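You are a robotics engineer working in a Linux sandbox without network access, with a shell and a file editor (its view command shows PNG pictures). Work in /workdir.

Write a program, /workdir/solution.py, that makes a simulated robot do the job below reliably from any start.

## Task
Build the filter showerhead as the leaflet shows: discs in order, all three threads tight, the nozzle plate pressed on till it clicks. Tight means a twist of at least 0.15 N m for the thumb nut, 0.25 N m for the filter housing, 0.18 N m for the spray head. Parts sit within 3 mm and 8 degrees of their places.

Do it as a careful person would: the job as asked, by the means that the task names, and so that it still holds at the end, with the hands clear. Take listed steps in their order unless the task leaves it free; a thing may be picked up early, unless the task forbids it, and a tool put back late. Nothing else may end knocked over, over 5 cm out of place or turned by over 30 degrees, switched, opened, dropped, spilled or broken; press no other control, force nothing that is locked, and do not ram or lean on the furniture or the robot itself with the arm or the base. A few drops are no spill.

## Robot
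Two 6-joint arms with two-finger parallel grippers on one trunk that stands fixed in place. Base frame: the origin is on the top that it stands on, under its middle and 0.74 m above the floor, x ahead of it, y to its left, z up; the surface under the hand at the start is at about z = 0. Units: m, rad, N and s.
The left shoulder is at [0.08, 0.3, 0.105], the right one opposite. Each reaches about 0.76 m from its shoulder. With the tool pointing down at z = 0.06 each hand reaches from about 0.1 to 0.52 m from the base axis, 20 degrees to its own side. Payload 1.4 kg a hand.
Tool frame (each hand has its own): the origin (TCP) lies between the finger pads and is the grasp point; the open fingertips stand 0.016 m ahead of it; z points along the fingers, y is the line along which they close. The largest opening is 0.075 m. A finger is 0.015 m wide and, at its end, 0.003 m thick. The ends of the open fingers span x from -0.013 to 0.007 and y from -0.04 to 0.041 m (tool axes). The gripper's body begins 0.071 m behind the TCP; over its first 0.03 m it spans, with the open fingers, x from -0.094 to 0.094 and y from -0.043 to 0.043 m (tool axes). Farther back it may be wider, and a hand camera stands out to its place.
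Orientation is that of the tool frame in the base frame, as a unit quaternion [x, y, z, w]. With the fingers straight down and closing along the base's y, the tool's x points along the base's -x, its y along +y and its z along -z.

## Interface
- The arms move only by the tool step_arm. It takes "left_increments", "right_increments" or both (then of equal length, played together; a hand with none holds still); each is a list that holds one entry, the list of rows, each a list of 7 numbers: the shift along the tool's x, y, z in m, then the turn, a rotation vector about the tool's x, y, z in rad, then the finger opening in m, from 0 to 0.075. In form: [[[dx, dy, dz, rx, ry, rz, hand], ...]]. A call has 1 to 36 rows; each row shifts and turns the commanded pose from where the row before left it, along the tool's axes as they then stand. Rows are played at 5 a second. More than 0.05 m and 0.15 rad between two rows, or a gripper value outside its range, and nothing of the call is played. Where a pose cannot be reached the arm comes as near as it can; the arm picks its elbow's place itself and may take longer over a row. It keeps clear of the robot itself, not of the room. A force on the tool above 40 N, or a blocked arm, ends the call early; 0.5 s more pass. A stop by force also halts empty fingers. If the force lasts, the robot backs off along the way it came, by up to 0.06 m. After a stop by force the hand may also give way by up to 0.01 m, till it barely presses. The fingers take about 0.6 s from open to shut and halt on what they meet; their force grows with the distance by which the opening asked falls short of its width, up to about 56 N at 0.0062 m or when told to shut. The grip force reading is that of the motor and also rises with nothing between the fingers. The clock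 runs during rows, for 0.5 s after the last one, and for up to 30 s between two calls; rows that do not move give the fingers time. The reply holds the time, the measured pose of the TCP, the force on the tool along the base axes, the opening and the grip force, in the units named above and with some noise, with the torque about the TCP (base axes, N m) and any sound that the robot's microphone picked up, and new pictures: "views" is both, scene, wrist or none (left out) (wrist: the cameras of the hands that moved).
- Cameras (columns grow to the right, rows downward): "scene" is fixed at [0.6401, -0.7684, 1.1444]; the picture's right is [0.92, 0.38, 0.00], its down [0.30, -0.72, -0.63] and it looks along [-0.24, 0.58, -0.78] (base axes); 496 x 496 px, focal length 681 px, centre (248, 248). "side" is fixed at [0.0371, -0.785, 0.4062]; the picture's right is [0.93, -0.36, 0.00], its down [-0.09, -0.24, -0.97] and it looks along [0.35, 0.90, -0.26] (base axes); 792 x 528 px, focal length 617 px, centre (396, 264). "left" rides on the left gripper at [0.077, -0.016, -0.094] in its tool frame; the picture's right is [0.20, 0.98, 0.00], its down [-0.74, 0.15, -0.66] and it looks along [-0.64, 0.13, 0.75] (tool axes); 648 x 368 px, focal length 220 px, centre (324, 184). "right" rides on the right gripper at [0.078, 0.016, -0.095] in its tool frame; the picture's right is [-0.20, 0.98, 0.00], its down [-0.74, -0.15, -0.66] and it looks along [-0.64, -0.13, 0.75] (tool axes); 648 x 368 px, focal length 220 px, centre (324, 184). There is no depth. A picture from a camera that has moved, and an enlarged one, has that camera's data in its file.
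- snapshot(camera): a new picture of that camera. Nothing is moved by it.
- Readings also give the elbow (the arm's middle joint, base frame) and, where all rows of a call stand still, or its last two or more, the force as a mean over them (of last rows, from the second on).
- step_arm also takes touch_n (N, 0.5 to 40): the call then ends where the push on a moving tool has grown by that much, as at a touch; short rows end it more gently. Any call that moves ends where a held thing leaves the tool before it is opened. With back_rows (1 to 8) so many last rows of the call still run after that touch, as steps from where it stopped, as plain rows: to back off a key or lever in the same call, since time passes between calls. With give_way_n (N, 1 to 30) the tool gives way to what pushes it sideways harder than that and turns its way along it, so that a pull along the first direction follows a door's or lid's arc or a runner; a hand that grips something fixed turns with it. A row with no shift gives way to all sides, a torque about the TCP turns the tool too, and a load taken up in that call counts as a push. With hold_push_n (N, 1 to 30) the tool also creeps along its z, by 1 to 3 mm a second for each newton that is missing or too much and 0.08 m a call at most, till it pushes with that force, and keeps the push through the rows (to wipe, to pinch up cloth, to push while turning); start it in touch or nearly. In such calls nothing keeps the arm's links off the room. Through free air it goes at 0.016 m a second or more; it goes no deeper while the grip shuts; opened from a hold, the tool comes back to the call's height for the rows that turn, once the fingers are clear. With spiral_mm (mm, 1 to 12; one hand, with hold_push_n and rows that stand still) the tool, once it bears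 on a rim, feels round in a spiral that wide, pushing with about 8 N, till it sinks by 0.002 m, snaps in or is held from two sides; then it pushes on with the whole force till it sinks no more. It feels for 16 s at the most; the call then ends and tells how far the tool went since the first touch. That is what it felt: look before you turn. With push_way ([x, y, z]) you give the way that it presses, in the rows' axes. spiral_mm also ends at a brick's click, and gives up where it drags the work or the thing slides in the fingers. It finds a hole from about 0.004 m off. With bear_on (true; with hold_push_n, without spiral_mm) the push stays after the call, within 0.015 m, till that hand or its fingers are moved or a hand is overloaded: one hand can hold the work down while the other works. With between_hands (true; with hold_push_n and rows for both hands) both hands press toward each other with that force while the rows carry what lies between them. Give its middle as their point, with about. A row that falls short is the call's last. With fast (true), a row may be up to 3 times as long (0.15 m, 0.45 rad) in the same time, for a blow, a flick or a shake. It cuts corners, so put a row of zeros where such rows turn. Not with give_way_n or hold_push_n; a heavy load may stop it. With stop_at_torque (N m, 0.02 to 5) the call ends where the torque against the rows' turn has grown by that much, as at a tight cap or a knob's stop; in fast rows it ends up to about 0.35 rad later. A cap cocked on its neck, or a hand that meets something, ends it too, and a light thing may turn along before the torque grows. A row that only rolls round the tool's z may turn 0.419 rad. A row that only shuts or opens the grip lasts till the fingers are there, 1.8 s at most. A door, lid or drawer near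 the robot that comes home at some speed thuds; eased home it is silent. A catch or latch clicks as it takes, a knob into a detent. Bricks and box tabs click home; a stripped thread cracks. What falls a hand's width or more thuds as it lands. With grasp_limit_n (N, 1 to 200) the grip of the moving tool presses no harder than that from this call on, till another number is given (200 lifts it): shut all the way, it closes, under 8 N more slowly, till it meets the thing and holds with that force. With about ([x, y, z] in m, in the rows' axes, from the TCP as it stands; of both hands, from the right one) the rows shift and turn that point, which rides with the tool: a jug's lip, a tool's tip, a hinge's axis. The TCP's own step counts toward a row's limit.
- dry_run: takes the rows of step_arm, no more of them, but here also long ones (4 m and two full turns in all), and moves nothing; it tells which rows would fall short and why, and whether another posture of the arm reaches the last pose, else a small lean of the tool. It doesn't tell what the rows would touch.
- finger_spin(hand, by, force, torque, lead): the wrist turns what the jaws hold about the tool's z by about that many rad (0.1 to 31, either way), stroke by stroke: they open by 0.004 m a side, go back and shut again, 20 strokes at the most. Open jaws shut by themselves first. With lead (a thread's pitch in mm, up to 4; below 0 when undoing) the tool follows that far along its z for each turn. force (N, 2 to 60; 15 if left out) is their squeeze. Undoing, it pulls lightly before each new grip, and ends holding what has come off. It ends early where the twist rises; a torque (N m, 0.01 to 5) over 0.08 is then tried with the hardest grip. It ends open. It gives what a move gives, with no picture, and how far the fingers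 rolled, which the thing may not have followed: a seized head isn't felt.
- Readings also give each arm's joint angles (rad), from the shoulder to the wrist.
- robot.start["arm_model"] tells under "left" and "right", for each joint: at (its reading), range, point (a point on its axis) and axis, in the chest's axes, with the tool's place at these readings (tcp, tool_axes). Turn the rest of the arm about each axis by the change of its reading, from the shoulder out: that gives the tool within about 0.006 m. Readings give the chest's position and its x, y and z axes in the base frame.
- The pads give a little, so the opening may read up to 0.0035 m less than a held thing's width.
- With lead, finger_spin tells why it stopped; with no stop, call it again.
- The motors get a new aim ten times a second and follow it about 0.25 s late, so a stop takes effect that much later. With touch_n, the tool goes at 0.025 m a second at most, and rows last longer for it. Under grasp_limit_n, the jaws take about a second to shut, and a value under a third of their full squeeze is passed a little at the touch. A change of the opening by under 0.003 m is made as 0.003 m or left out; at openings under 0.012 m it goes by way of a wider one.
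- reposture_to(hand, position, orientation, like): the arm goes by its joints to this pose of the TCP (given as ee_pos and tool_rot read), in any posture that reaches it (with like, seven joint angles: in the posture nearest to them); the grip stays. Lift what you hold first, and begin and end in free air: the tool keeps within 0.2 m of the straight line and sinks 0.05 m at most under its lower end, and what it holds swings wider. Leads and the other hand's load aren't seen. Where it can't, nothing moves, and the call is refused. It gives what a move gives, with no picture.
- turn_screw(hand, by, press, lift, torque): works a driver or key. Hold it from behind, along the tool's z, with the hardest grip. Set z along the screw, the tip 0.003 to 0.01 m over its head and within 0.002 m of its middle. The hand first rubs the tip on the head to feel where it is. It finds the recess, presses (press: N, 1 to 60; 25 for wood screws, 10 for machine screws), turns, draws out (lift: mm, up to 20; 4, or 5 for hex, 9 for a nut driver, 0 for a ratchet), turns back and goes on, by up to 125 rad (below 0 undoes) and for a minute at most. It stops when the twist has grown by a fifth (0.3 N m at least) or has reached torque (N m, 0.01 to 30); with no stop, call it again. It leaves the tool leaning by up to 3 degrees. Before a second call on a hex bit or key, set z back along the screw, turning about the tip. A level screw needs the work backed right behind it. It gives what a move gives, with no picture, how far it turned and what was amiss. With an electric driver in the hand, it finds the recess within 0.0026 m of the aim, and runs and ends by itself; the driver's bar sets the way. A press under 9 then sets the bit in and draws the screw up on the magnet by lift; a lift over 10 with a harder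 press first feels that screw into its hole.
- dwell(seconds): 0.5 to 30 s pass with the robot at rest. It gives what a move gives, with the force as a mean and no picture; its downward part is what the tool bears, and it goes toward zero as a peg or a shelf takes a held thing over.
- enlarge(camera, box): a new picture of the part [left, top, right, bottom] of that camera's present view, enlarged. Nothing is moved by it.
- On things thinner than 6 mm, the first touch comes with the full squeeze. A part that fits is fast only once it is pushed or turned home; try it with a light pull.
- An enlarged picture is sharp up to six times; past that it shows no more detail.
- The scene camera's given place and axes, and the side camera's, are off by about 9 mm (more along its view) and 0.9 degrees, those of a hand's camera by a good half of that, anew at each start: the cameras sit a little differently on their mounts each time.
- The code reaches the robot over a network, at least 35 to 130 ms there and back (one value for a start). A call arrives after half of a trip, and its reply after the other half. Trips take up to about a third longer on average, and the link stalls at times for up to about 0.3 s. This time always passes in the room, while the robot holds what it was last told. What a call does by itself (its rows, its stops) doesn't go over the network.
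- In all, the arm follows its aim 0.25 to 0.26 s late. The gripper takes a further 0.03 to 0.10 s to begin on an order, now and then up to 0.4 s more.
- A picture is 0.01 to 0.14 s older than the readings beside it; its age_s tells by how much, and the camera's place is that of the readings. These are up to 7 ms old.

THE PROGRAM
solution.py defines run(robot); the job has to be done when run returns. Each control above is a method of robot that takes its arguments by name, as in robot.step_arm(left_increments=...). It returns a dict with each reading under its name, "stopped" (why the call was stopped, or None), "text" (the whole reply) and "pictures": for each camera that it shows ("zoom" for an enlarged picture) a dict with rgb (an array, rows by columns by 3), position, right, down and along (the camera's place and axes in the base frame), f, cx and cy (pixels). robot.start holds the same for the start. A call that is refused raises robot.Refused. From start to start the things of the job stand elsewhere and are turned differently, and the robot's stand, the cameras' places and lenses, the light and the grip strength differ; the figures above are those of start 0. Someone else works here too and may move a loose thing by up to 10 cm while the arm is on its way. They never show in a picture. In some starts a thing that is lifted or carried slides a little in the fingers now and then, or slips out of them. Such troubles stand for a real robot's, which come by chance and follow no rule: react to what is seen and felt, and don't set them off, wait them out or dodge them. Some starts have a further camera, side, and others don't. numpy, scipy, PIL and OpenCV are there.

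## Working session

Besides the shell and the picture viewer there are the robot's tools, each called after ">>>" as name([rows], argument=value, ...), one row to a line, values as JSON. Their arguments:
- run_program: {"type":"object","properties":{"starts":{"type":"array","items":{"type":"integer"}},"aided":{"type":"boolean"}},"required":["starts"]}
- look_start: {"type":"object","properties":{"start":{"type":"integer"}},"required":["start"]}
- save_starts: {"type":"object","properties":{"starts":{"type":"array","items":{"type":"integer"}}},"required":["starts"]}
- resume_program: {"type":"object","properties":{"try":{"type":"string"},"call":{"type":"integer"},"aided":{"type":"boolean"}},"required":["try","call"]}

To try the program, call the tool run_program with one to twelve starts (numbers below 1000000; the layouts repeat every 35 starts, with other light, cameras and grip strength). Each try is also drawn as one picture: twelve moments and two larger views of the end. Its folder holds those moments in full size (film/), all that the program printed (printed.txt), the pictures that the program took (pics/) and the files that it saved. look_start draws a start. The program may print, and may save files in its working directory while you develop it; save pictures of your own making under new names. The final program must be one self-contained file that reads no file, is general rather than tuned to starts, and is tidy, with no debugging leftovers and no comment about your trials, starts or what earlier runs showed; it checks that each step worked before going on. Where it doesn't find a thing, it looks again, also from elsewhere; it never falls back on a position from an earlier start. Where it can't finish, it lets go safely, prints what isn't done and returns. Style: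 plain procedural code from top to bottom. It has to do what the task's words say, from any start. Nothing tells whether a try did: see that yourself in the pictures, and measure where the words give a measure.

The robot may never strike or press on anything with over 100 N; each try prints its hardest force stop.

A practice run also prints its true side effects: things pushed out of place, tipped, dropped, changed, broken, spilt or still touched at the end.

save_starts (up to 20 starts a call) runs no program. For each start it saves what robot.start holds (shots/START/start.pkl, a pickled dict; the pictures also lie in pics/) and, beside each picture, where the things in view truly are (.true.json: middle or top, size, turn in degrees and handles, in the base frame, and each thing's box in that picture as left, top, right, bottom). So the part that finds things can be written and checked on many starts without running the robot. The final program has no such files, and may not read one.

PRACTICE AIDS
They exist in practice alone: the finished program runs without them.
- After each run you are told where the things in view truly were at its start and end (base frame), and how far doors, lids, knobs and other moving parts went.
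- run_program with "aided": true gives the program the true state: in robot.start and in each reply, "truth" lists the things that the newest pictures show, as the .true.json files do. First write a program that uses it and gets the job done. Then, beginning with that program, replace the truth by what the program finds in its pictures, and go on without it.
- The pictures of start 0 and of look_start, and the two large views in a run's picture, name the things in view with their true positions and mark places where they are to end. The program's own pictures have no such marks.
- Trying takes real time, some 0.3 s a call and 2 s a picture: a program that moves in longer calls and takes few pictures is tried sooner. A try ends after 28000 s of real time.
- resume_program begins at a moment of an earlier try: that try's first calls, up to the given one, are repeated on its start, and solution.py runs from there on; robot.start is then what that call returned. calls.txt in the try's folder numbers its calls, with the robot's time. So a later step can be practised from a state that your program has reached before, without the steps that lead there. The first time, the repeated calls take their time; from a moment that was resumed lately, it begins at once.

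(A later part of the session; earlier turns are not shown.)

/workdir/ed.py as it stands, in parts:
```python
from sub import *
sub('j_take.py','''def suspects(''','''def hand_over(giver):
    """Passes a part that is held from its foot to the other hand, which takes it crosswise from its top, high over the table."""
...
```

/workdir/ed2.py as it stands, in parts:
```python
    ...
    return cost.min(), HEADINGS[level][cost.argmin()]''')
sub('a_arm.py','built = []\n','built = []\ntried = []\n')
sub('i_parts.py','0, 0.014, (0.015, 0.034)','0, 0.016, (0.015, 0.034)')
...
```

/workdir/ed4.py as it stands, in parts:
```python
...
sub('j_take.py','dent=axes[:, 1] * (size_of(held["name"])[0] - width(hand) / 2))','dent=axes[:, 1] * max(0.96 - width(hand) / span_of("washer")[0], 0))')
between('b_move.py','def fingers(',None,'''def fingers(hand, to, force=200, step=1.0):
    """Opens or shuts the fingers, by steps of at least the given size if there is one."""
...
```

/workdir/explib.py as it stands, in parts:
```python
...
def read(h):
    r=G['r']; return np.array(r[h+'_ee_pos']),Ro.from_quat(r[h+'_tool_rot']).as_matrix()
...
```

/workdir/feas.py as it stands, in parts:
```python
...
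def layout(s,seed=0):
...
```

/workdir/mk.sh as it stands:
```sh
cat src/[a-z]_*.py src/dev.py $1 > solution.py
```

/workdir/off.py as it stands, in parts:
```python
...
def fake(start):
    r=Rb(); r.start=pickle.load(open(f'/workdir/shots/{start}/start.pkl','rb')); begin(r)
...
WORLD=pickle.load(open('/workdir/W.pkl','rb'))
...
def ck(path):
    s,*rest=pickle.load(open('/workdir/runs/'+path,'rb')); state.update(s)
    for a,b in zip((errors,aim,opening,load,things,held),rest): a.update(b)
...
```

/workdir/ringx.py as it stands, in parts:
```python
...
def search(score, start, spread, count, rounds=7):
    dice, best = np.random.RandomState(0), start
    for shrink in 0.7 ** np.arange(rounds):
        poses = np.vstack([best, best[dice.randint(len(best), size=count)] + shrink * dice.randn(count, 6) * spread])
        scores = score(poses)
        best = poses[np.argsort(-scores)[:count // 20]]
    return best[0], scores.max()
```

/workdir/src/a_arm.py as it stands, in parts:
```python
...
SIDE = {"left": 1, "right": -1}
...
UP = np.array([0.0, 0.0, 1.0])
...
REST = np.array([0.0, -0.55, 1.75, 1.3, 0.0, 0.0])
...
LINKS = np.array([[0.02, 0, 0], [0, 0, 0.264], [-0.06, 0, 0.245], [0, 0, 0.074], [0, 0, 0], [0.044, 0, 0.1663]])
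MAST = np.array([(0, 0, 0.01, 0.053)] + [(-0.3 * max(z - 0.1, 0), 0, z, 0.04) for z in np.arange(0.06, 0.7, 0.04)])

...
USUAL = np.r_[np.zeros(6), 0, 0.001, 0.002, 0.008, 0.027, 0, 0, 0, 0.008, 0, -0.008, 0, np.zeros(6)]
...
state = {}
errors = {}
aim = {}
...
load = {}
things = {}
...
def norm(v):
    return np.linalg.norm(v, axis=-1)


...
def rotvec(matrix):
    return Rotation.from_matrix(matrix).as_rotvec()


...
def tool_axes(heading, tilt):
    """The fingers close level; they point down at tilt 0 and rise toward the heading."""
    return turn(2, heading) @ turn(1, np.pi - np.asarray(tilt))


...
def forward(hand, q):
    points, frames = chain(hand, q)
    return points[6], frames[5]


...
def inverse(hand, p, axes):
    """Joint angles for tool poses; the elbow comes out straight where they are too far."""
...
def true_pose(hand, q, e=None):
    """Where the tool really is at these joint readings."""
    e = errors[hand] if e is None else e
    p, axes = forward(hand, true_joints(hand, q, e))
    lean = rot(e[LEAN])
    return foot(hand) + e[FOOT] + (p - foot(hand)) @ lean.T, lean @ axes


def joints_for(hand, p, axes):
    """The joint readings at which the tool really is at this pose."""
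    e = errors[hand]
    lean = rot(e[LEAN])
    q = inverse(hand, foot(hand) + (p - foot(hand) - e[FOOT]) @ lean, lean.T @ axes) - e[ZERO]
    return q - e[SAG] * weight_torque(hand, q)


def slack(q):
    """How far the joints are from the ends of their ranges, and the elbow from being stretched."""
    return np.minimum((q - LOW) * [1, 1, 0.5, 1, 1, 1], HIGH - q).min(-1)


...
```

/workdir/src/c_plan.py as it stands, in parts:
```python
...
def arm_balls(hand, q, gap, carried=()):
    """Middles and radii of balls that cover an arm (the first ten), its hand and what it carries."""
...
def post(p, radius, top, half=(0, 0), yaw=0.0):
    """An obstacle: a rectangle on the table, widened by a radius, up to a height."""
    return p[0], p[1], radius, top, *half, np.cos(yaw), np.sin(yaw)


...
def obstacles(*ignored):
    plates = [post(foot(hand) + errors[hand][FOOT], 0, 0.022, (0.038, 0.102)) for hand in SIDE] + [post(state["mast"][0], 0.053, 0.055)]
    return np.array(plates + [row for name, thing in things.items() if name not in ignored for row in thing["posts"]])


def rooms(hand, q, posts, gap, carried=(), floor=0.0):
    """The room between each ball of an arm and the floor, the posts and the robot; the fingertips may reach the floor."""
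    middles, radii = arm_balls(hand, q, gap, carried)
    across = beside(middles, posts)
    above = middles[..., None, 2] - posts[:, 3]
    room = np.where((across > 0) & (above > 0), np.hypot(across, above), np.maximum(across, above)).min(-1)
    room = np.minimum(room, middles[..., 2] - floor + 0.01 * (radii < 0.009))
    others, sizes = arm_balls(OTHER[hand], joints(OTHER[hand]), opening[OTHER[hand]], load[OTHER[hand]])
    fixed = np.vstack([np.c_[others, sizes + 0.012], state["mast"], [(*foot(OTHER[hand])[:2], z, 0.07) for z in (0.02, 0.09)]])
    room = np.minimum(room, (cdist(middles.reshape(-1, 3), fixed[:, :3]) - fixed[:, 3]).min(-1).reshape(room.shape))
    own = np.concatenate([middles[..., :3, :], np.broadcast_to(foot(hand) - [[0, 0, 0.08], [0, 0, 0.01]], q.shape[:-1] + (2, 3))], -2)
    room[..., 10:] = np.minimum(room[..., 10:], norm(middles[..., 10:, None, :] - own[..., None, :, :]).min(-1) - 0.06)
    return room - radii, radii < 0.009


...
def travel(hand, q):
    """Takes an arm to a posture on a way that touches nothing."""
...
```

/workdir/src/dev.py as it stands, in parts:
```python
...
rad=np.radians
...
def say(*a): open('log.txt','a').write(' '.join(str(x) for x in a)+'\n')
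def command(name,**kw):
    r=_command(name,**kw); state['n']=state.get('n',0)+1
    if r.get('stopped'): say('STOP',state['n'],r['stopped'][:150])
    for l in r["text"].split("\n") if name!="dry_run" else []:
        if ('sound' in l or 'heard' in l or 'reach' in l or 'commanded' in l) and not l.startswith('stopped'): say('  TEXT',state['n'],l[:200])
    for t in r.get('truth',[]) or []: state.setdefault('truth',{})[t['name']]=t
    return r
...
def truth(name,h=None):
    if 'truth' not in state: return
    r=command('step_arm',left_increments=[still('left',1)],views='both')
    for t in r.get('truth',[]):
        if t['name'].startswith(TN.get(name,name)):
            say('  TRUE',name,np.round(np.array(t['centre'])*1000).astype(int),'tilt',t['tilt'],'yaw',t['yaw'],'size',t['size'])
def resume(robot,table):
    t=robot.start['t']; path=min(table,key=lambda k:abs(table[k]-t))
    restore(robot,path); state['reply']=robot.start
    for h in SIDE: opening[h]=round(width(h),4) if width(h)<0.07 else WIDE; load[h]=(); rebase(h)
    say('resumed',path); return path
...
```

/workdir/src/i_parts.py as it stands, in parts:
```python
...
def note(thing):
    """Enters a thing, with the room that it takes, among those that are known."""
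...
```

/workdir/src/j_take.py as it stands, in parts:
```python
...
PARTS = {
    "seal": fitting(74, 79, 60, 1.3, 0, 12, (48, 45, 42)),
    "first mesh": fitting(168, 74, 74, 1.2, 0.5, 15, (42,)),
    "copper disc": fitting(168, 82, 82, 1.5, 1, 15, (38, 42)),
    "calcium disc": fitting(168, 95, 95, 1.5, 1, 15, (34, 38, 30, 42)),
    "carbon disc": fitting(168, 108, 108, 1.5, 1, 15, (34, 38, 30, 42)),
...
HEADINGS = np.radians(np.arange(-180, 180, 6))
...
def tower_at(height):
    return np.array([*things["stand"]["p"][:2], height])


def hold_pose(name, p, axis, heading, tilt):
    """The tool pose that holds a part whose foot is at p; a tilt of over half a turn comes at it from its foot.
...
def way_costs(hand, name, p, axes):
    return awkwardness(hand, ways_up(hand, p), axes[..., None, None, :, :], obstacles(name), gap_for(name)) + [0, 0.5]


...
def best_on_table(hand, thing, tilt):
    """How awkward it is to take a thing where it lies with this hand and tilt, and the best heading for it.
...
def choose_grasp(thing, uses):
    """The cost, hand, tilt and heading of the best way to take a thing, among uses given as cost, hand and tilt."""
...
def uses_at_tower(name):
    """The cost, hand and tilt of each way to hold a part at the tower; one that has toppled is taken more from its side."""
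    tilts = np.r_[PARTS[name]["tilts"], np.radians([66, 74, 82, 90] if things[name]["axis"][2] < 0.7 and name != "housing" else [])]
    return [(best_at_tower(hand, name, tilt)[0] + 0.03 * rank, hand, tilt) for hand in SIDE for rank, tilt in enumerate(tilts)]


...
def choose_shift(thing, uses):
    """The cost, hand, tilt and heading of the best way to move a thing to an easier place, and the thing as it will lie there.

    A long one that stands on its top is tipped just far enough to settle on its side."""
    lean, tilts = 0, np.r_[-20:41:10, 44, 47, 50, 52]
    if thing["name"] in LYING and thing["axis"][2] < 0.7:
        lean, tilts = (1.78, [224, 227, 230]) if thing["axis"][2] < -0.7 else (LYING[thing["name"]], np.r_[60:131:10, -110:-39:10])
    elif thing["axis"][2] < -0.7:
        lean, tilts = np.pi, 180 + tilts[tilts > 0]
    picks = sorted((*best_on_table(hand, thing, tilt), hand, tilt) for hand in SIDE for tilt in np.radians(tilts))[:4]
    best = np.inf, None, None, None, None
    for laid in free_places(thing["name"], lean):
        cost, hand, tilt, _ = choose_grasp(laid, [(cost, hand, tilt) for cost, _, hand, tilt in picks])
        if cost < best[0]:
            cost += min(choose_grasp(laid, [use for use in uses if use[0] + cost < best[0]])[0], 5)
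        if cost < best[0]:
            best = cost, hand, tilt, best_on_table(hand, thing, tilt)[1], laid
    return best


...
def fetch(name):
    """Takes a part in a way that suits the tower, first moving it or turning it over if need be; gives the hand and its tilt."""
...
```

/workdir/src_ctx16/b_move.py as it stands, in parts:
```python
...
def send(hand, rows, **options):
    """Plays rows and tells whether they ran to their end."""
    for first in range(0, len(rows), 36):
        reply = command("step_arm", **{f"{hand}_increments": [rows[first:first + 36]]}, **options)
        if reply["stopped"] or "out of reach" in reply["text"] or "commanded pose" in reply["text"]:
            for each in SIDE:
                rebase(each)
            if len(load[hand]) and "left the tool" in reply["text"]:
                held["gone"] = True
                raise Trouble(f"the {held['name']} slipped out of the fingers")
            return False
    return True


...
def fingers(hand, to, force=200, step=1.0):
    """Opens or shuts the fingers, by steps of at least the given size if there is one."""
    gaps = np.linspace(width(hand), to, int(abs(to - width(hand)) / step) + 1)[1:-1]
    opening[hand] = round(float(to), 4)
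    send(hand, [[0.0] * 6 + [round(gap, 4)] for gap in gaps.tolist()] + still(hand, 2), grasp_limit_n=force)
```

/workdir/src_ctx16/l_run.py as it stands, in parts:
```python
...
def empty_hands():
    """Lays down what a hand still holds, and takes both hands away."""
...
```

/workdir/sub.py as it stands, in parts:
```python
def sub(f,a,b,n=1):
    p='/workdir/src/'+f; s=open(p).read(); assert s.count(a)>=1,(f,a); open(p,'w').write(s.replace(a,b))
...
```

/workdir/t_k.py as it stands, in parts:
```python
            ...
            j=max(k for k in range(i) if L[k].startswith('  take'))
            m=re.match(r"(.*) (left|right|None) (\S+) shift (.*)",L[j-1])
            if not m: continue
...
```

>>> resume_program(try="089_start1093", call=66, aided=true)

```text
start 1093: the program crashed; ended at 173 s after 15 calls; force stops 0; side effects: none; picture: runs/091_start1093/film.png
truly, at the start (base frame, m): housing seal middle [0.221, 0.032, 0.02], turned -135.0 degrees; mesh screen middle [0.55, 0.181, 0.004], turned 110.0 degrees; copper filter disc middle [0.509, 0.107, 0.007], turned -24.0 degrees; calcium filter disc middle [0.291, 0.366, 0.007], turned -157.0 degrees; carbon filter disc middle [0.328, -0.007, 0.007], turned -65.0 degrees; clay filter disc middle [0.48, 0.224, 0.007], turned -45.0 degrees; zeolite filter disc middle [0.443, 0.005, 0.007], turned -59.0 degrees; mesh screen middle [0.658, 0.23, 0.004], turned 46.0 degrees; flow limiter middle [0.078, -0.013, 0.01], turned -9.0 degrees; rubber washer middle [0.178, -0.005, 0.016], turned -140.0 degrees; thumb nut middle [0.574, 0.45, 0.007], turned 56.0 degrees; filter housing middle [0.193, -0.145, 0.029], turned 7.0 degrees; spray head middle [0.397, -0.23, 0.031], turned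 -95.0 degrees; nozzle plate middle [0.534, -0.094, 0.007], turned 2.0 degrees; masking tape middle [0.226, -0.523, 0.013], turned -140.0 degrees; leaflet middle [0.752, 0.089, 0.133], turned -134.0 degrees
truly, at the end (base frame, m): housing seal middle [0.221, 0.032, 0.02], turned -135.0 degrees; mesh screen middle [0.55, 0.181, 0.004], turned 110.0 degrees; copper filter disc middle [0.509, 0.107, 0.007], turned -24.0 degrees; calcium filter disc middle [0.291, 0.366, 0.007], turned -157.0 degrees; carbon filter disc middle [0.328, -0.007, 0.007], turned -65.0 degrees; clay filter disc middle [0.48, 0.224, 0.007], turned -45.0 degrees; zeolite filter disc middle [0.443, 0.005, 0.007], turned -59.0 degrees; mesh screen middle [0.658, 0.23, 0.004], turned 46.0 degrees; flow limiter middle [0.078, -0.013, 0.01], turned -9.0 degrees; rubber washer middle [0.178, -0.005, 0.016], turned -140.0 degrees; thumb nut middle [0.574, 0.45, 0.007], turned 56.0 degrees; filter housing middle [0.193, -0.145, 0.029], turned 7.0 degrees; spray head middle [0.397, -0.23, 0.031], turned -95.0 degrees; nozzle plate middle [0.534, -0.094, 0.007], turned 2.0 degrees; masking tape middle [0.226, -0.523, 0.013], turned -140.0 degrees
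Traceback (most recent call last):
  File "solution.py", line 2232, in run
    travel(hand,joints_for(hand,p,axes)); n=0
    ~~~~~~^^^^^^^^^^^^^^^^^^^^^^^^^^^^^^
  File "solution.py", line 447, in travel
    raise Trouble(f"the {hand} arm was stopped on its way")
<run_path>.Trouble: the left arm was stopped on its way
```

```bash
cd /workdir && grep -B12 -A3 "grip n1434" runs/090_start1093/log.txt | cut -c1-200; cat runs/091_start1093/log.txt | cut -c1-220
```

```text
  at [ 0.5  0.3 30.8]
  grip n1393 F [-0.4 -0.3 -0.1] w 0.0 g 30.4
  sighted 0.57 [53.  7.]
  sighted 0.44 [39. 29.]
  sighted 0.33 [ 73. -23.]
  found 0.77 [64. -9. 11.] [0. 0. 1.]
flow limiter right 1.83 shift (np.float64(1.7018500346851548), 'right')
  take [ 46. 168.] [64. -9.  1.] [0. 0. 1.]
  look 1410 flow limiter 0.86 [-2.  -1.2  0.4] [0. 0. 1.]
  TEXT 1411 right hand out of reach, approached as far as the arm can: row 5 (row 5: the arm would meet the robot's body; short by 0.005 m and 0.0 rad)
  look 1419 flow limiter 0.82 [ 0.9  0.5 -0.6] [0. 0. 1.]
  at [-0.2 -0.1 -0.6]
  grip n1434 F [-0.7 -0.8  0.3] w 0.0121 g 5.6
  tower 1441 right 0.64 [  1.3   1.2 201.6] [2.2 2.2] [-1.4 -1.4  0.2]
  tower 1442 left 0.45 [  1.3   0.6 201.8] [1.2 1.7] [-1.1 -0.1  0.1]
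  off [ 1.   0.8 -2.3] [1.6 1.5]
resumed 089_start1093/ck_survey.pkl
  TEXT 70 left hand out of reach, approached as far as the arm can: row 29 (row 29: joint 4 at its end (1 is at the shoulder); short by 0.013 m and 0.087 rad)
  TEXT 74 left hand out of reach, approached as far as the arm can: row 3 (row 3: joint 4, 6 at its end (1 is at the shoulder); short by 0.013 m and 0.07 rad)
  TEXT 78 left hand out of reach, approached as far as the arm can: row 2 (row 2: joint 4, 6 at its end (1 is at the shoulder); short by 0.003 m and 0.035 rad)
```

```bash
cd /workdir && cat > e74.py <<'E'


def run(robot):
    resume(robot,{'089_start1093/ck_survey.pkl':0})
    rs=np.random.RandomState(0); out=[]
    for hand in SIDE:
        fingers(hand,0.029)
        for heading0,tilt0 in ((-SIDE[hand]*135,48),(SIDE[hand]*15,-10)):
            p,axes=hold_pose('flow limiter',np.array([0.12,0,0.04]),UP,rad(heading0),rad(tilt0*0.7))
            say(slack(joints_for(hand,p,axes)))
            try: travel(hand,joints_for(hand,p,axes))
            except Trouble as t: say(t)
            n=0
            while n<70:
                a=rs.uniform(-0.9,0.9); r=rs.uniform(0.06,0.115)
                axes=tool_axes(rad(heading0+rs.uniform(-55,55)),rad(tilt0+rs.uniform(-15,15))); p=np.array([r*np.cos(a),r*np.sin(a),rs.uniform(0.01,0.06)])
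                q=inverse(hand,p,axes)
                if slack(q)<0.05: continue
                p0,a0=aim[hand]; n+=1
                row=[*((p-p0)@a0).tolist(),*rotvec(a0.T@axes).tolist(),0.029]
                r=command('dry_run',**{hand+'_increments':[[row]]})
                out.append((hand,q,r['text']))
        travel(hand,REST)
    pickle.dump(out,open('dry.pkl','wb'))
    print(out[0][2]); print(out[1][2]); print(out[2][2])
E
sh mk.sh e74.py
```

```text
(no output)
```

>>> resume_program(try="089_start1093", call=66, aided=true)

```text
start 1093: the program ran to its end; ended at 204 s after 290 calls; force stops 0; side effects: none; picture: runs/092_start1093/film.png
truly, at the start (base frame, m): housing seal middle [0.221, 0.032, 0.02], turned -135.0 degrees; mesh screen middle [0.55, 0.181, 0.004], turned 110.0 degrees; copper filter disc middle [0.509, 0.107, 0.007], turned -24.0 degrees; calcium filter disc middle [0.291, 0.366, 0.007], turned -157.0 degrees; carbon filter disc middle [0.328, -0.007, 0.007], turned -65.0 degrees; clay filter disc middle [0.48, 0.224, 0.007], turned -45.0 degrees; zeolite filter disc middle [0.443, 0.005, 0.007], turned -59.0 degrees; mesh screen middle [0.658, 0.23, 0.004], turned 46.0 degrees; flow limiter middle [0.078, -0.013, 0.01], turned -9.0 degrees; rubber washer middle [0.178, -0.005, 0.016], turned -140.0 degrees; thumb nut middle [0.574, 0.45, 0.007], turned 56.0 degrees; filter housing middle [0.193, -0.145, 0.029], turned 7.0 degrees; spray head middle [0.397, -0.23, 0.031], turned -95.0 degrees; nozzle plate middle [0.534, -0.094, 0.007], turned 2.0 degrees; masking tape middle [0.226, -0.523, 0.013], turned -140.0 degrees; leaflet middle [0.752, 0.089, 0.133], turned -134.0 degrees
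truly, at the end (base frame, m): housing seal middle [0.221, 0.032, 0.02], turned -135.0 degrees; mesh screen middle [0.55, 0.181, 0.004], turned 110.0 degrees; copper filter disc middle [0.509, 0.107, 0.007], turned -24.0 degrees; calcium filter disc middle [0.291, 0.366, 0.007], turned -157.0 degrees; carbon filter disc middle [0.328, -0.007, 0.007], turned -65.0 degrees; clay filter disc middle [0.48, 0.224, 0.007], turned -45.0 degrees; zeolite filter disc middle [0.443, 0.005, 0.007], turned -59.0 degrees; mesh screen middle [0.658, 0.23, 0.004], turned 46.0 degrees; flow limiter middle [0.078, -0.013, 0.01], turned -9.0 degrees; rubber washer middle [0.178, -0.005, 0.016], turned -140.0 degrees; thumb nut middle [0.574, 0.45, 0.007], turned 56.0 degrees; filter housing middle [0.193, -0.145, 0.029], turned 7.0 degrees; spray head middle [0.397, -0.23, 0.031], turned -95.0 degrees; nozzle plate middle [0.534, -0.094, 0.007], turned 2.0 degrees; masking tape middle [0.226, -0.523, 0.013], turned -140.0 degrees
every row is in reach
every row is in reach
every row is in reach
```

```bash
cd /workdir && cat > t_dry.py <<'E'
from off import *
import re,collections
D=pickle.load(open('runs/092_start1093/dry.pkl','rb'))
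print(collections.Counter(re.sub(r'[\d.]+','#',t)[:140] for h,q,t in D).most_common(8))
fake(0)
for h in SIDE: errors[h]=np.zeros(24)
rows=[]
for h,q,t in D:
    if 'joint' in t: continue
    m,r=arm_balls(h,q,0.029)
    across=norm(m[:,:2])-0.0475; above=m[:,2]-0.043
    d=np.where((across>0)&(above>0),np.hypot(across,above),np.maximum(across,above))-r
    d2=(cdist(m,MAST[1:,:3])-MAST[1:,3]).min(1)-r
    s=re.search(r'short by ([\d.]+)',t)
    rows.append((d.min()*1000,d2.min()*1000,float(s[1])*1000 if s else 0,*forward(h,q)[0]*1000))
R=np.array(rows); R=R[np.argsort(R[:,:2].min(1))]
print(len(R),(R[:,2]>0).sum())
print(R[(R[:,:2].min(1)>0)&(R[:,:2].min(1)<27)].round(0).astype(int).tolist())
print(R[R[:,2]>0][-5:].round())
E
python t_dry.py
```

```text
[('every row is in reach', 202), ("right hand would fall short: row # (row #: the arm would meet the robot's body; short by # m and # rad; no clear posture reaches the last po", 40), ("left hand would fall short: row # (row #: the arm would meet the robot's body; short by # m and # rad; no clear posture reaches the last pos", 36), ("left hand would fall short: row # (row #: the arm would meet the robot's body; short by # m and # rad; another posture of the arm reaches th", 1), ("right hand would fall short: row # (row #: the arm would meet the robot's body; short by # m and # rad; another posture of the arm reaches t", 1)]
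280 78
[[0, 2, 9, 61, 34, 44], [18, 0, 0, 76, -38, 38], [18, 0, 0, 93, -33, 11], [18, 0, 0, 76, -46, 40], [12, 1, 0, 71, 24, 58], [33, 1, 0, 76, 69, 30], [20, 1, 0, 70, -47, 22], [6, 1, 5, 64, -38, 50], [12, 2, 0, 58, 57, 34], [2, 14, 0, 64, -17, 15], [4, 2, 5, 62, 23, 46], [25, 2, 0, 87, -25, 50], [3, 2, 0, 52, -60, 20], [25, 2, 0, 62, -72, 50], [3, 3, 0, 76, 28, 17], [3, 8, 5, 71, 24, 22], [3, 5, 13, 51, 46, 56], [10, 3, 12, 62, -53, 15], [32, 3, 0, 71, -77, 41], [15, 3, 0, 56, -49, 53], [39, 3, 0, 94, -21, 59], [6, 3, 0, 61, -35, 36], [45, 4, 0, 78, 66, 17], [6, 4, 0, 80, 10, 26], [17, 5, 0, 82, 18, 38], [6, 5, 0, 63, 51, 26], [6, 5, 0, 52, -52, 49], [10, 5, 0, 59, -59, 12], [8, 5, 0, 54, -49, 54], [13, 5, 0, 81, -21, 43], [23, 6, 0, 92, 13, 58], [47, 6, 0, 80, 82, 50], [7, 7, 0, 70, 30, 50], [7, 7, 0, 65, -58, 14], [7, 10, 0, 66, -62, 25], [7, 11, 0, 65, -43, 40], [14, 7, 35, 56, 65, 47], [32, 8, 0, 83, -50, 23], [9, 8, 0, 65, 36, 24], [9, 17, 0, 68, -36, 38], [36, 9, 0, 65, 74, 34], [22, 9, 0, 79, -55, 22], [14, 10, 0, 86, -9, 41], [15, 10, 20, 68, 51, 51], [52, 10, 0, 99, 46, 25], [14, 10, 0, 80, 35, 31], [37, 11, 0, 98, -15, 59], [19, 11, 10, 83, -46, 26], [46, 11, 0, 106, -15, 30], [26, 11, 0, 60, 66, 28], [11, 12, 0, 81, 22, 29], [11, 12, 0, 62, -47, 11], [17, 11, 0, 76, -29, 59], [39, 12, 0, 99, 31, 39], [12, 12, 0, 75, -37, 46], [13, 20, 0, 83, -8, 47], [13, 17, 0, 73, 9, 59], [13, 13, 0, 69, 35, 52], [23, 13, 0, 87, 19, 19], [13, 15, 0, 76, -27, 27], [32, 13, 0, 92, 0, 53], [16, 14, 0, 86, -14, 48], [47, 14, 0, 100, -38, 52], [45, 14, 0, 101, -18, 24], [22, 14, 0, 96, 11, 30], [44, 14, 0, 106, -36, 11], [21, 14, 0, 64, -61, 58], [27, 14, 0, 60, -75, 58], [17, 15, 0, 88, 18, 26], [21, 15, 0, 85, -31, 43], [35, 15, 0, 85, 61, 13], [30, 15, 0, 79, 42, 48], [22,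 15, 0, 97, -8, 29], [57, 15, 0, 98, 60, 16], [43, 15, 0, 70, -87, 45], [15, 15, 0, 79, -58, 15], [17, 15, 0, 79, 45, 40], [43, 15, 0, 83, -72, 50], [38, 16, 0, 98, -28, 53], [19, 16, 0, 90, 15, 32], [16, 21, 0, 78, 27, 39], [43, 16, 0, 74, 87, 57], [17, 19, 0, 64, -53, 56], [17, 21, 0, 72, -43, 49], [25, 17, 0, 78, -53, 57], [17, 23, 0, 61, 53, 50], [22, 17, 0, 78, -34, 35], [17, 20, 0, 85, 25, 38], [19, 17, 0, 70, 82, 42], [22, 17, 0, 79, -31, 52], [25, 17, 0, 94, -42, 11], [26, 18, 0, 70, -47, 52], [31, 18, 0, 77, 65, 56], [47, 18, 0, 105, 29, 49], [18, 20, 0, 80, 30, 59], [18, 27, 0, 82, -15, 51], [26, 18, 0, 99, 9, 31], [19, 20, 0, 81, -37, 51], [19, 27, 0, 77, 45, 14], [19, 25, 0, 90, 14, 28], [19, 23, 0, 83, -24, 54], [39, 19, 0, 102, 15, 17], [36, 20, 0, 108, 0, 31], [36, 20, 5, 99, -55, 19], [46, 20, 0, 110, -4, 46], [37, 20, 0, 102, 43, 20], [22, 30, 0, 92, 20, 44], [28, 23, 0, 69, -68, 55], [42, 23, 0, 96, 27, 30], [42, 23, 0, 108, -1, 49], [35, 23, 0, 87, -64, 16], [24, 23, 0, 93, 59, 29], [30, 24, 0, 99, -39, 27], [33, 24, 0, 83, 61, 56], [42, 24, 0, 78, 78, 40], [30, 25, 0, 93, 45, 37], [33, 25, 0, 92, -43, 57], [46, 26, 0, 101, 32, 22], [27, 27, 0, 75, 67, 24]]
[[ 10.   3.  12.  62. -53.  15.]
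 [ 14.   7.  35.  56.  65.  47.]
 [ 15.  10.  20.  68.  51.  51.]
 [ 19.  11.  10.  83. -46.  26.]
 [ 36.  20.   5.  99. -55.  19.]]
```

```bash
cd /workdir && cat > t_l8.py <<'E'
from off import *
for s in range(35):
    for t in WORLD[s]:
        d=norm(np.array(t['centre'][:2]))-max(t['size'][:2])/2
        if d<0.125: print(s,t['name'],t['centre'],round(d,3))
fake(0); ck('089_start1093/ck_housing.pkl'); state['mast']=MAST+[-0.016,0.0027,0,0]
n='flow limiter'; t=things[n]
def guard(h,q):
    e=errors[h]; errors[h]=np.zeros(24); m,r=arm_balls(h,q,0.029); errors[h]=e
    across=norm(m[...,:2])-0.0475; above=m[...,2]-0.043
    return (np.where((across>0)&(above>0),np.hypot(across,above),np.maximum(across,above))-r).min(-1)
for h in SIDE:
    for a in (-30,-20,-10,0,10,20,30,40,46,52):
        p,axes=hold_pose(n,t['p'],UP,HEADINGS,rad(a)); c=way_costs(h,n,p,axes).min(-1)
        g=np.min([guard(h,joints_for(h,p+z*UP,axes)) for z in (0,0.02,0.04)],0); g[~np.isfinite(c)]=-1
        k=g.argmax()
        if g[k]>-1: print(h,a,np.degrees(HEADINGS[k]).round(),(g[k]*1000).round(1),c[k].round(2),np.round((forward(h,joints_for(h,p[k],axes[k]))[0]-p[k])*1000))
E
python t_l8.py
```

```text
1 clay filter disc [0.108, 0.07, 0.007] 0.106
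8 flow limiter [0.078, -0.013, 0.01] 0.073
10 housing seal [0.124, -0.004, 0.02] 0.095
10 rubber washer [0.078, -0.049, 0.02] 0.082
29 housing seal [0.124, -0.004, 0.02] 0.095
29 rubber washer [0.08, -0.046, 0.016] 0.082
29 nozzle plate [0.008, -0.12, 0.007] 0.091
30 flow limiter [0.066, -0.037, 0.01] 0.069
30 rubber washer [0.107, -0.008, 0.016] 0.097
left -20 -6.0 10.8 3.84 [ -0. -20.   9.]
left -10 18.0 4.9 0.63 [  0. -20.  12.]
left 0 -60.0 3.2 4.04 [ -7. -20.   7.]
left 10 24.0 -3.1 4.38 [ -3. -21.   9.]
left 46 -180.0 -0.4 0.8 [ -1. -15.   9.]
left 52 -138.0 -3.5 0.63 [ -3. -12.  17.]
right -30 -42.0 9.9 0.62 [5. 9. 7.]
right -20 -12.0 11.5 0.69 [ 5. 10.  3.]
right -10 -30.0 6.3 3.87 [ 4. 12.  6.]
right 46 -180.0 5.2 1.12 [ 3. 10.  2.]
right 52 174.0 5.7 4.45 [4. 8. 1.]
```

```bash
cd /workdir && python - <<'E'
from sub import *
sub('a_arm.py','MAST = np.array([(0, 0, 0.01, 0.053)]','MAST = np.array([(0, 0, 0.01, 0.05), (0, 0, 0.033, 0.05)]')
sub('c_plan.py','''    """The room between each ball of an arm and the floor, the posts and the robot; the fingertips may reach the floor."""
''','''    """The room between each ball of an arm and the floor, the posts and the robot; the fingertips may reach the floor.

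    The arm must also be clear of the mast where its readings put it, or the robot will not go there."""
''')
sub('c_plan.py','''    own = np.concatenate(''','''    as_read = middles + (forward(hand, q)[0] - true_pose(hand, q)[0])[..., None, :]
    room = np.minimum(room, (cdist(as_read.reshape(-1, 3), MAST[:, :3]) - MAST[:, 3]).min(-1).reshape(room.shape))
    own = np.concatenate(''')
sub('c_plan.py','post(state["mast"][0], 0.053, 0.055)','post(state["mast"][0], 0.052, 0.05)')
E
cat > t_l8.py <<'E'
from feas import *
import feas
fake(0); ck('089_start1093/ck_housing.pkl'); state['mast']=MAST+[-0.016,0.0027,0,0]
n='flow limiter'; t=things[n]
print(choose_grasp(t,uses_at_tower(n)),[(h[0],a,round(float(c),2),round(np.degrees(hd))) for h in SIDE for a in (-30,-20,-10,0,10,20,30,40,47,52) for c,hd in [best_on_table(h,t,rad(a))] if c<9])
for s,names in ((8,['flow limiter']),(30,['flow limiter','washer']),(10,['seal','washer']),(29,['seal','washer','nozzle plate']),(1,['clay disc'])):
    out={n:[] for n in names}
    for seed in range(1,13):
        layout(s,seed); state['mast']=MAST
        rs=np.random.RandomState(seed)
        for h in SIDE: errors[h]=USUAL+(errors[h]-USUAL)*0.8
        for n in PARTS:
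            if n in names:
                t=things[n]; c=choose_grasp(t,uses_at_tower(n))[0]
                b=min((best_on_table(h,t,rad(a))[0],a) for h in SIDE for a in (-20,-10,0,10,20,30,40,47,52)); b2=min(best_on_table(h,t,rad(a))[0] for h in SIDE for a in (-28,))
                out[n].append(f'{c:.1f}/{b[0]:.1f}/{b2:.1f}')
            if n in things: note(dict(things[n],p=tower_at(PARTS[n]['seat']),axis=UP))
    for n in names: print(s,n,' '.join(out[n]))
E
python t_l8.py
```

```text
(np.float64(4.822465126565998), 'right', np.float64(0.8028514559173916), np.float64(-3.141592653589793)) [('l', -20, 0.59, 6), ('l', -10, 0.87, 24), ('r', -30, 0.9, -42), ('r', -20, 0.41, -30), ('r', -10, 1.29, -36), ('r', 47, 4.73, -180), ('r', 52, 0.93, 168)]
8 flow limiter 0.5/0.3/0.9 0.3/0.2/0.8 1.2/0.3/2.1 0.3/0.2/0.9 1.2/0.4/0.9 0.4/0.3/0.7 0.7/0.3/0.8 0.5/0.3/0.9 0.5/0.3/0.5 1.3/0.4/0.9 0.5/0.3/0.6 0.6/0.3/0.9
30 flow limiter 0.4/0.2/0.6 0.4/0.2/0.6 inf/0.5/0.8 0.4/0.2/0.6 inf/inf/1.6 0.4/0.2/0.6 0.4/0.3/0.7 0.4/0.2/0.6 inf/0.4/1.1 inf/0.4/0.7 0.4/0.2/0.6 0.4/0.2/0.6
30 washer 0.0/0.0/0.2 0.0/0.0/0.4 0.4/0.2/0.2 0.0/0.0/0.5 1.3/0.3/0.9 0.0/0.0/0.2 0.0/0.0/0.2 0.0/0.0/0.2 6.4/0.2/0.2 0.2/0.2/0.2 0.0/0.0/0.2 0.0/0.0/0.2
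10 seal 0.1/0.1/0.5 0.1/0.1/0.5 0.1/0.1/0.5 0.1/0.1/0.5 0.1/0.1/0.5 0.1/0.1/0.5 0.1/0.1/0.5 0.1/0.1/0.5 0.1/0.1/0.5 0.1/0.1/0.5 0.1/0.1/0.5 0.1/0.1/0.5
10 washer 0.1/0.0/0.4 0.1/0.0/0.4 0.1/0.0/0.4 0.1/0.0/0.4 0.1/0.1/0.4 0.1/0.1/0.4 0.1/0.0/0.4 0.1/0.0/0.3 0.2/0.1/0.4 0.1/0.0/0.4 0.2/0.1/0.4 0.1/0.0/0.4
29 seal 0.1/0.1/inf 0.1/0.1/inf 0.1/0.1/inf 0.1/0.1/inf 0.1/0.1/inf 0.1/0.1/inf 0.1/0.1/inf 0.1/0.1/inf 0.1/0.1/inf 0.1/0.1/inf 0.1/0.1/inf 0.1/0.1/inf
29 washer 0.8/0.3/0.7 1.2/0.3/0.7 0.6/0.3/0.7 0.6/0.3/0.7 1.8/0.3/0.7 0.6/0.3/0.7 0.8/0.3/0.8 0.6/0.5/0.8 0.6/0.3/0.7 1.9/0.3/0.7 1.0/0.3/0.7 1.5/0.3/0.7
29 nozzle plate 0.3/0.2/4.1 0.2/0.2/4.1 0.3/0.2/4.1 0.2/0.2/4.1 0.3/0.2/4.1 0.1/0.1/4.1 0.2/0.2/4.1 0.2/0.1/4.1 0.1/0.1/4.1 0.3/0.2/4.1 0.1/0.1/4.1 0.3/0.3/4.1
1 clay disc 0.0/0.0/4.1 0.0/0.0/4.1 0.0/0.0/4.1 0.0/0.0/4.1 0.0/0.0/4.1 0.0/0.0/4.1 0.0/0.0/4.1 0.0/0.0/4.1 0.0/0.0/4.1 0.0/0.0/4.1 0.0/0.0/4.1 0.0/0.0/4.1
```

```bash
cd /workdir && python - <<'E'
from sub import *
sub('j_take.py','np.r_[-20:41:10, 44, 47, 50, 52]','np.r_[-28, -20:41:10, 44, 47, 50, 52]')
E
cat > e73.py <<'E'


def run(robot):
    resume(robot,{'089_start1093/ck_survey.pkl':0})
    state['mast']=MAST+[-0.016,0.0027,0,0]
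    try:
        hand,tilt=fetch('flow limiter'); truth('flow limiter')
    except Trouble as t: print('stopped',t)
    empty_hands()
E
sh mk.sh e73.py
```

```text
(no output)
```

>>> resume_program(try="089_start1093", call=66, aided=true)

```text
start 1093: the program ran to its end; ended at 348 s after 132 calls; force stops 0; side effects: none; picture: runs/093_start1093/film.png
truly, at the start (base frame, m): housing seal middle [0.221, 0.032, 0.02], turned -135.0 degrees; mesh screen middle [0.55, 0.181, 0.004], turned 110.0 degrees; copper filter disc middle [0.509, 0.107, 0.007], turned -24.0 degrees; calcium filter disc middle [0.291, 0.366, 0.007], turned -157.0 degrees; carbon filter disc middle [0.328, -0.007, 0.007], turned -65.0 degrees; clay filter disc middle [0.48, 0.224, 0.007], turned -45.0 degrees; zeolite filter disc middle [0.443, 0.005, 0.007], turned -59.0 degrees; mesh screen middle [0.658, 0.23, 0.004], turned 46.0 degrees; flow limiter middle [0.078, -0.013, 0.01], turned -9.0 degrees; rubber washer middle [0.178, -0.005, 0.016], turned -140.0 degrees; thumb nut middle [0.574, 0.45, 0.007], turned 56.0 degrees; filter housing middle [0.193, -0.145, 0.029], turned 7.0 degrees; spray head middle [0.397, -0.23, 0.031], turned -95.0 degrees; nozzle plate middle [0.534, -0.094, 0.007], turned 2.0 degrees; masking tape middle [0.226, -0.523, 0.013], turned -140.0 degrees; leaflet middle [0.752, 0.089, 0.133], turned -134.0 degrees
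truly, at the end (base frame, m): housing seal middle [0.221, 0.032, 0.02], turned -135.0 degrees; mesh screen middle [0.55, 0.181, 0.004], turned 110.0 degrees; copper filter disc middle [0.509, 0.107, 0.007], turned -24.0 degrees; calcium filter disc middle [0.291, 0.366, 0.007], turned -157.0 degrees; carbon filter disc middle [0.328, -0.007, 0.007], turned -65.0 degrees; clay filter disc middle [0.48, 0.224, 0.007], turned -45.0 degrees; zeolite filter disc middle [0.443, 0.005, 0.007], turned -59.0 degrees; mesh screen middle [0.658, 0.23, 0.004], turned 46.0 degrees; flow limiter middle [0.217, -0.087, 0.01], turned 134.0 degrees; rubber washer middle [0.178, -0.005, 0.016], turned -140.0 degrees; thumb nut middle [0.574, 0.45, 0.007], turned 56.0 degrees; filter housing middle [0.193, -0.145, 0.029], turned 7.0 degrees; spray head middle [0.397, -0.23, 0.031], turned -95.0 degrees; nozzle plate middle [0.534, -0.094, 0.007], turned 2.0 degrees; masking tape middle [0.226, -0.523, 0.013], turned -140.0 degrees
```

```bash
cd /workdir && cat runs/093_start1093/log.txt | cut -c1-200 | head -50
```

```text
resumed 089_start1093/ck_survey.pkl
flow limiter right 4.82 shift (np.float64(1.0284039147354191), 'left')
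  take [-20.   6.] [61. -8.  0.] [0. 0. 1.]
  look 71 flow limiter 0.89 [-0.5 -0.9  0.7] [0. 0. 1.]
  TEXT 72 left hand out of reach, approached as far as the arm can: row 5 (row 5: the arm would meet the robot's body; short by 0.004 m and 0.0 rad)
  TEXT 75 left hand out of reach, approached as far as the arm can: row 1 (row 1: the arm would meet the robot's body; short by 0.003 m and 0.0 rad)
  look 82 flow limiter 0.91 [1.3 0.6 0.3] [0. 0. 1.]
  TEXT 83 left hand out of reach, approached as far as the arm can: row 4 (row 4: the arm would meet the robot's body; short by 0.003 m and 0.0 rad)
  at [-0.2  0.9 13.8]
  grip n87 F [-0.2 -0.5 -0.9] w 0.0 g 14.2
  TEXT 91 right hand out of reach, approached as far as the arm can: row 10 (row 10: the arm can't take that pose from this posture; short by 0.011 m and 0.052 rad)
  TEXT 99 right hand out of reach, approached as far as the arm can: row 10 (row 10: the arm can't take that pose from this posture; short by 0.014 m and 0.052 rad)
  sighted 0.61 [66.  3.]
  found 0.85 [61. -8. 11.] [0. 0. 1.]
flow limiter right 4.86 shift (np.float64(1.2087697144670368), 'right')
  take [-20. -24.] [61. -8.  1.] [0. 0. 1.]
  look 112 flow limiter 0.87 [-0.1 -0.9  0.7] [0. 0. 1.]
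  TEXT 113 right hand out of reach, approached as far as the arm can: row 5 (row 5: the arm would meet the robot's body; short by 0.005 m and 0.0 rad)
  TEXT 116 right hand out of reach, approached as far as the arm can: row 1 (row 1: the arm would meet the robot's body; short by 0.003 m and 0.0 rad)
  look 120 flow limiter 0.89 [-0.   0.3 -0.4] [0. 0. 1.]
  at [0.6 0.3 0.1]
  grip n147 F [ 0.1 -0.4  0.3] w 0.0121 g 9.6
flow limiter left 0.01 shift (inf,)
  take [ 42. -72.] [ 320. -140.    0.] [0. 0. 1.]
  look 171 flow limiter 0.87 [-0.5  0.2 -0.4] [0. 0. 1.]
  look 174 flow limiter 0.85 [ 0.5 -0.6  0.3] [0. 0. 1.]
  at [-0.3  0.3  0.2]
  grip n180 F [-0.5 -0.1  0.7] w 0.0121 g 10.9
  TRUE flow limiter [ 334 -144   80] tilt 0 yaw 141.0 size [0.013, 0.013, 0.02]
```

```bash
cd /workdir && cat >> t_dry.py <<'E'
lab=[];M=[]
for h,q,t in D:
    if 'joint' in t or 'another posture' in t: continue
    M.append(arm_balls(h,q,0.029)); lab.append('short' in t)
lab=np.array(lab); m=np.array([a for a,b in M]); r=M[0][1]
res=[]
for r0 in (0.044,0.047,0.05):
  for r1 in (0.036,0.04,0.044,0.047,0.05):
    for r2 in (0.028,0.034,0.04):
        B=np.array([(0,0,0.01,r0),(0,0,0.033,r0),(0,0,0.06,r1)]+[(-0.3*max(z-0.1,0),0,z,r2) for z in np.arange(0.1,0.7,0.04)])
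        d=((cdist(m.reshape(-1,3),B[:,:3])-B[:,3]).min(1).reshape(len(m),-1)-r).min(1)
        res.append((int((lab&(d>0)).sum()+(~lab&(d<0)).sum()),int((lab&(d>0)).sum()),r0,r1,r2))
print(sorted(res)[:12])
E
python t_dry.py | tail -1
```

```text
[(28, 11, 0.05, 0.036, 0.028), (28, 11, 0.05, 0.04, 0.028), (30, 15, 0.047, 0.036, 0.028), (30, 15, 0.047, 0.04, 0.028), (31, 11, 0.05, 0.044, 0.028), (31, 13, 0.047, 0.044, 0.028), (32, 11, 0.047, 0.047, 0.028), (33, 12, 0.044, 0.047, 0.028), (34, 11, 0.05, 0.047, 0.028), (34, 16, 0.044, 0.044, 0.028), (34, 19, 0.044, 0.04, 0.028), (35, 10, 0.047, 0.05, 0.028)]
```

```bash
cd /workdir && cat runs/08*/log.txt runs/09*/log.txt | grep TEXT | sed -E 's/[0-9.]+/#/g; s/left|right/H/g' | cut -c1-190 | sort | uniq -c | sort -rn | head -20
```

```text
     50   TEXT # H hand out of reach, approached as far as the arm can: row # (row #: the arm would meet the robot's body; short by # m and # rad)
     31   TEXT # heard: snap
      9   TEXT # heard: thud
      4   TEXT # H hand out of reach, approached as far as the arm can: row # (row #: the arm can't take that pose from this posture; short by # m and # rad)
      2   TEXT # H hand out of reach, approached as far as the arm can: row # (row #: joint #, # at its end (# is at the shoulder); short by # m and # rad)
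      2   TEXT # H hand out of reach, approached as far as the arm can: row # (row #: joint # at its end (# is at the shoulder); short by # m and # rad)
      1   TEXT # H hand out of reach, approached as far as the arm can: row # (row #: the arm is stretched; short by # m and # rad)
```

```bash
cd /workdir && cat runs/0[5-7]*/log.txt | grep "TEXT.*commanded" | sed -E 's/[0-9.]+/#/g; s/left|right/H/g' | cut -c1-220 | sort | uniq -c | sort -rn | head -5; grep -l "robot's body" runs/08*/log.txt; python - <<'E'
from sub import *
sub('b_move.py','''    """Plays rows and tells whether they ran to their end."""''','''    """Plays rows, as far as the arm keeps to them, and tells whether nothing stopped it."""''')
sub('b_move.py','''slipped out of the fingers")
            return False
''','''slipped out of the fingers")
            return not reply["stopped"]
''')
E
sh mk.sh
```

```text
runs/082_start1039/log.txt
runs/083_start1039/log.txt
```

```bash
cd /workdir && python - <<'E'
from sub import *
sub('b_move.py',''' or "commanded pose" in reply["text"]''','')
E
sh mk.sh; python -c "import ast;ast.parse(open('/workdir/solution.py').read())"
```

```text
(no output)
```

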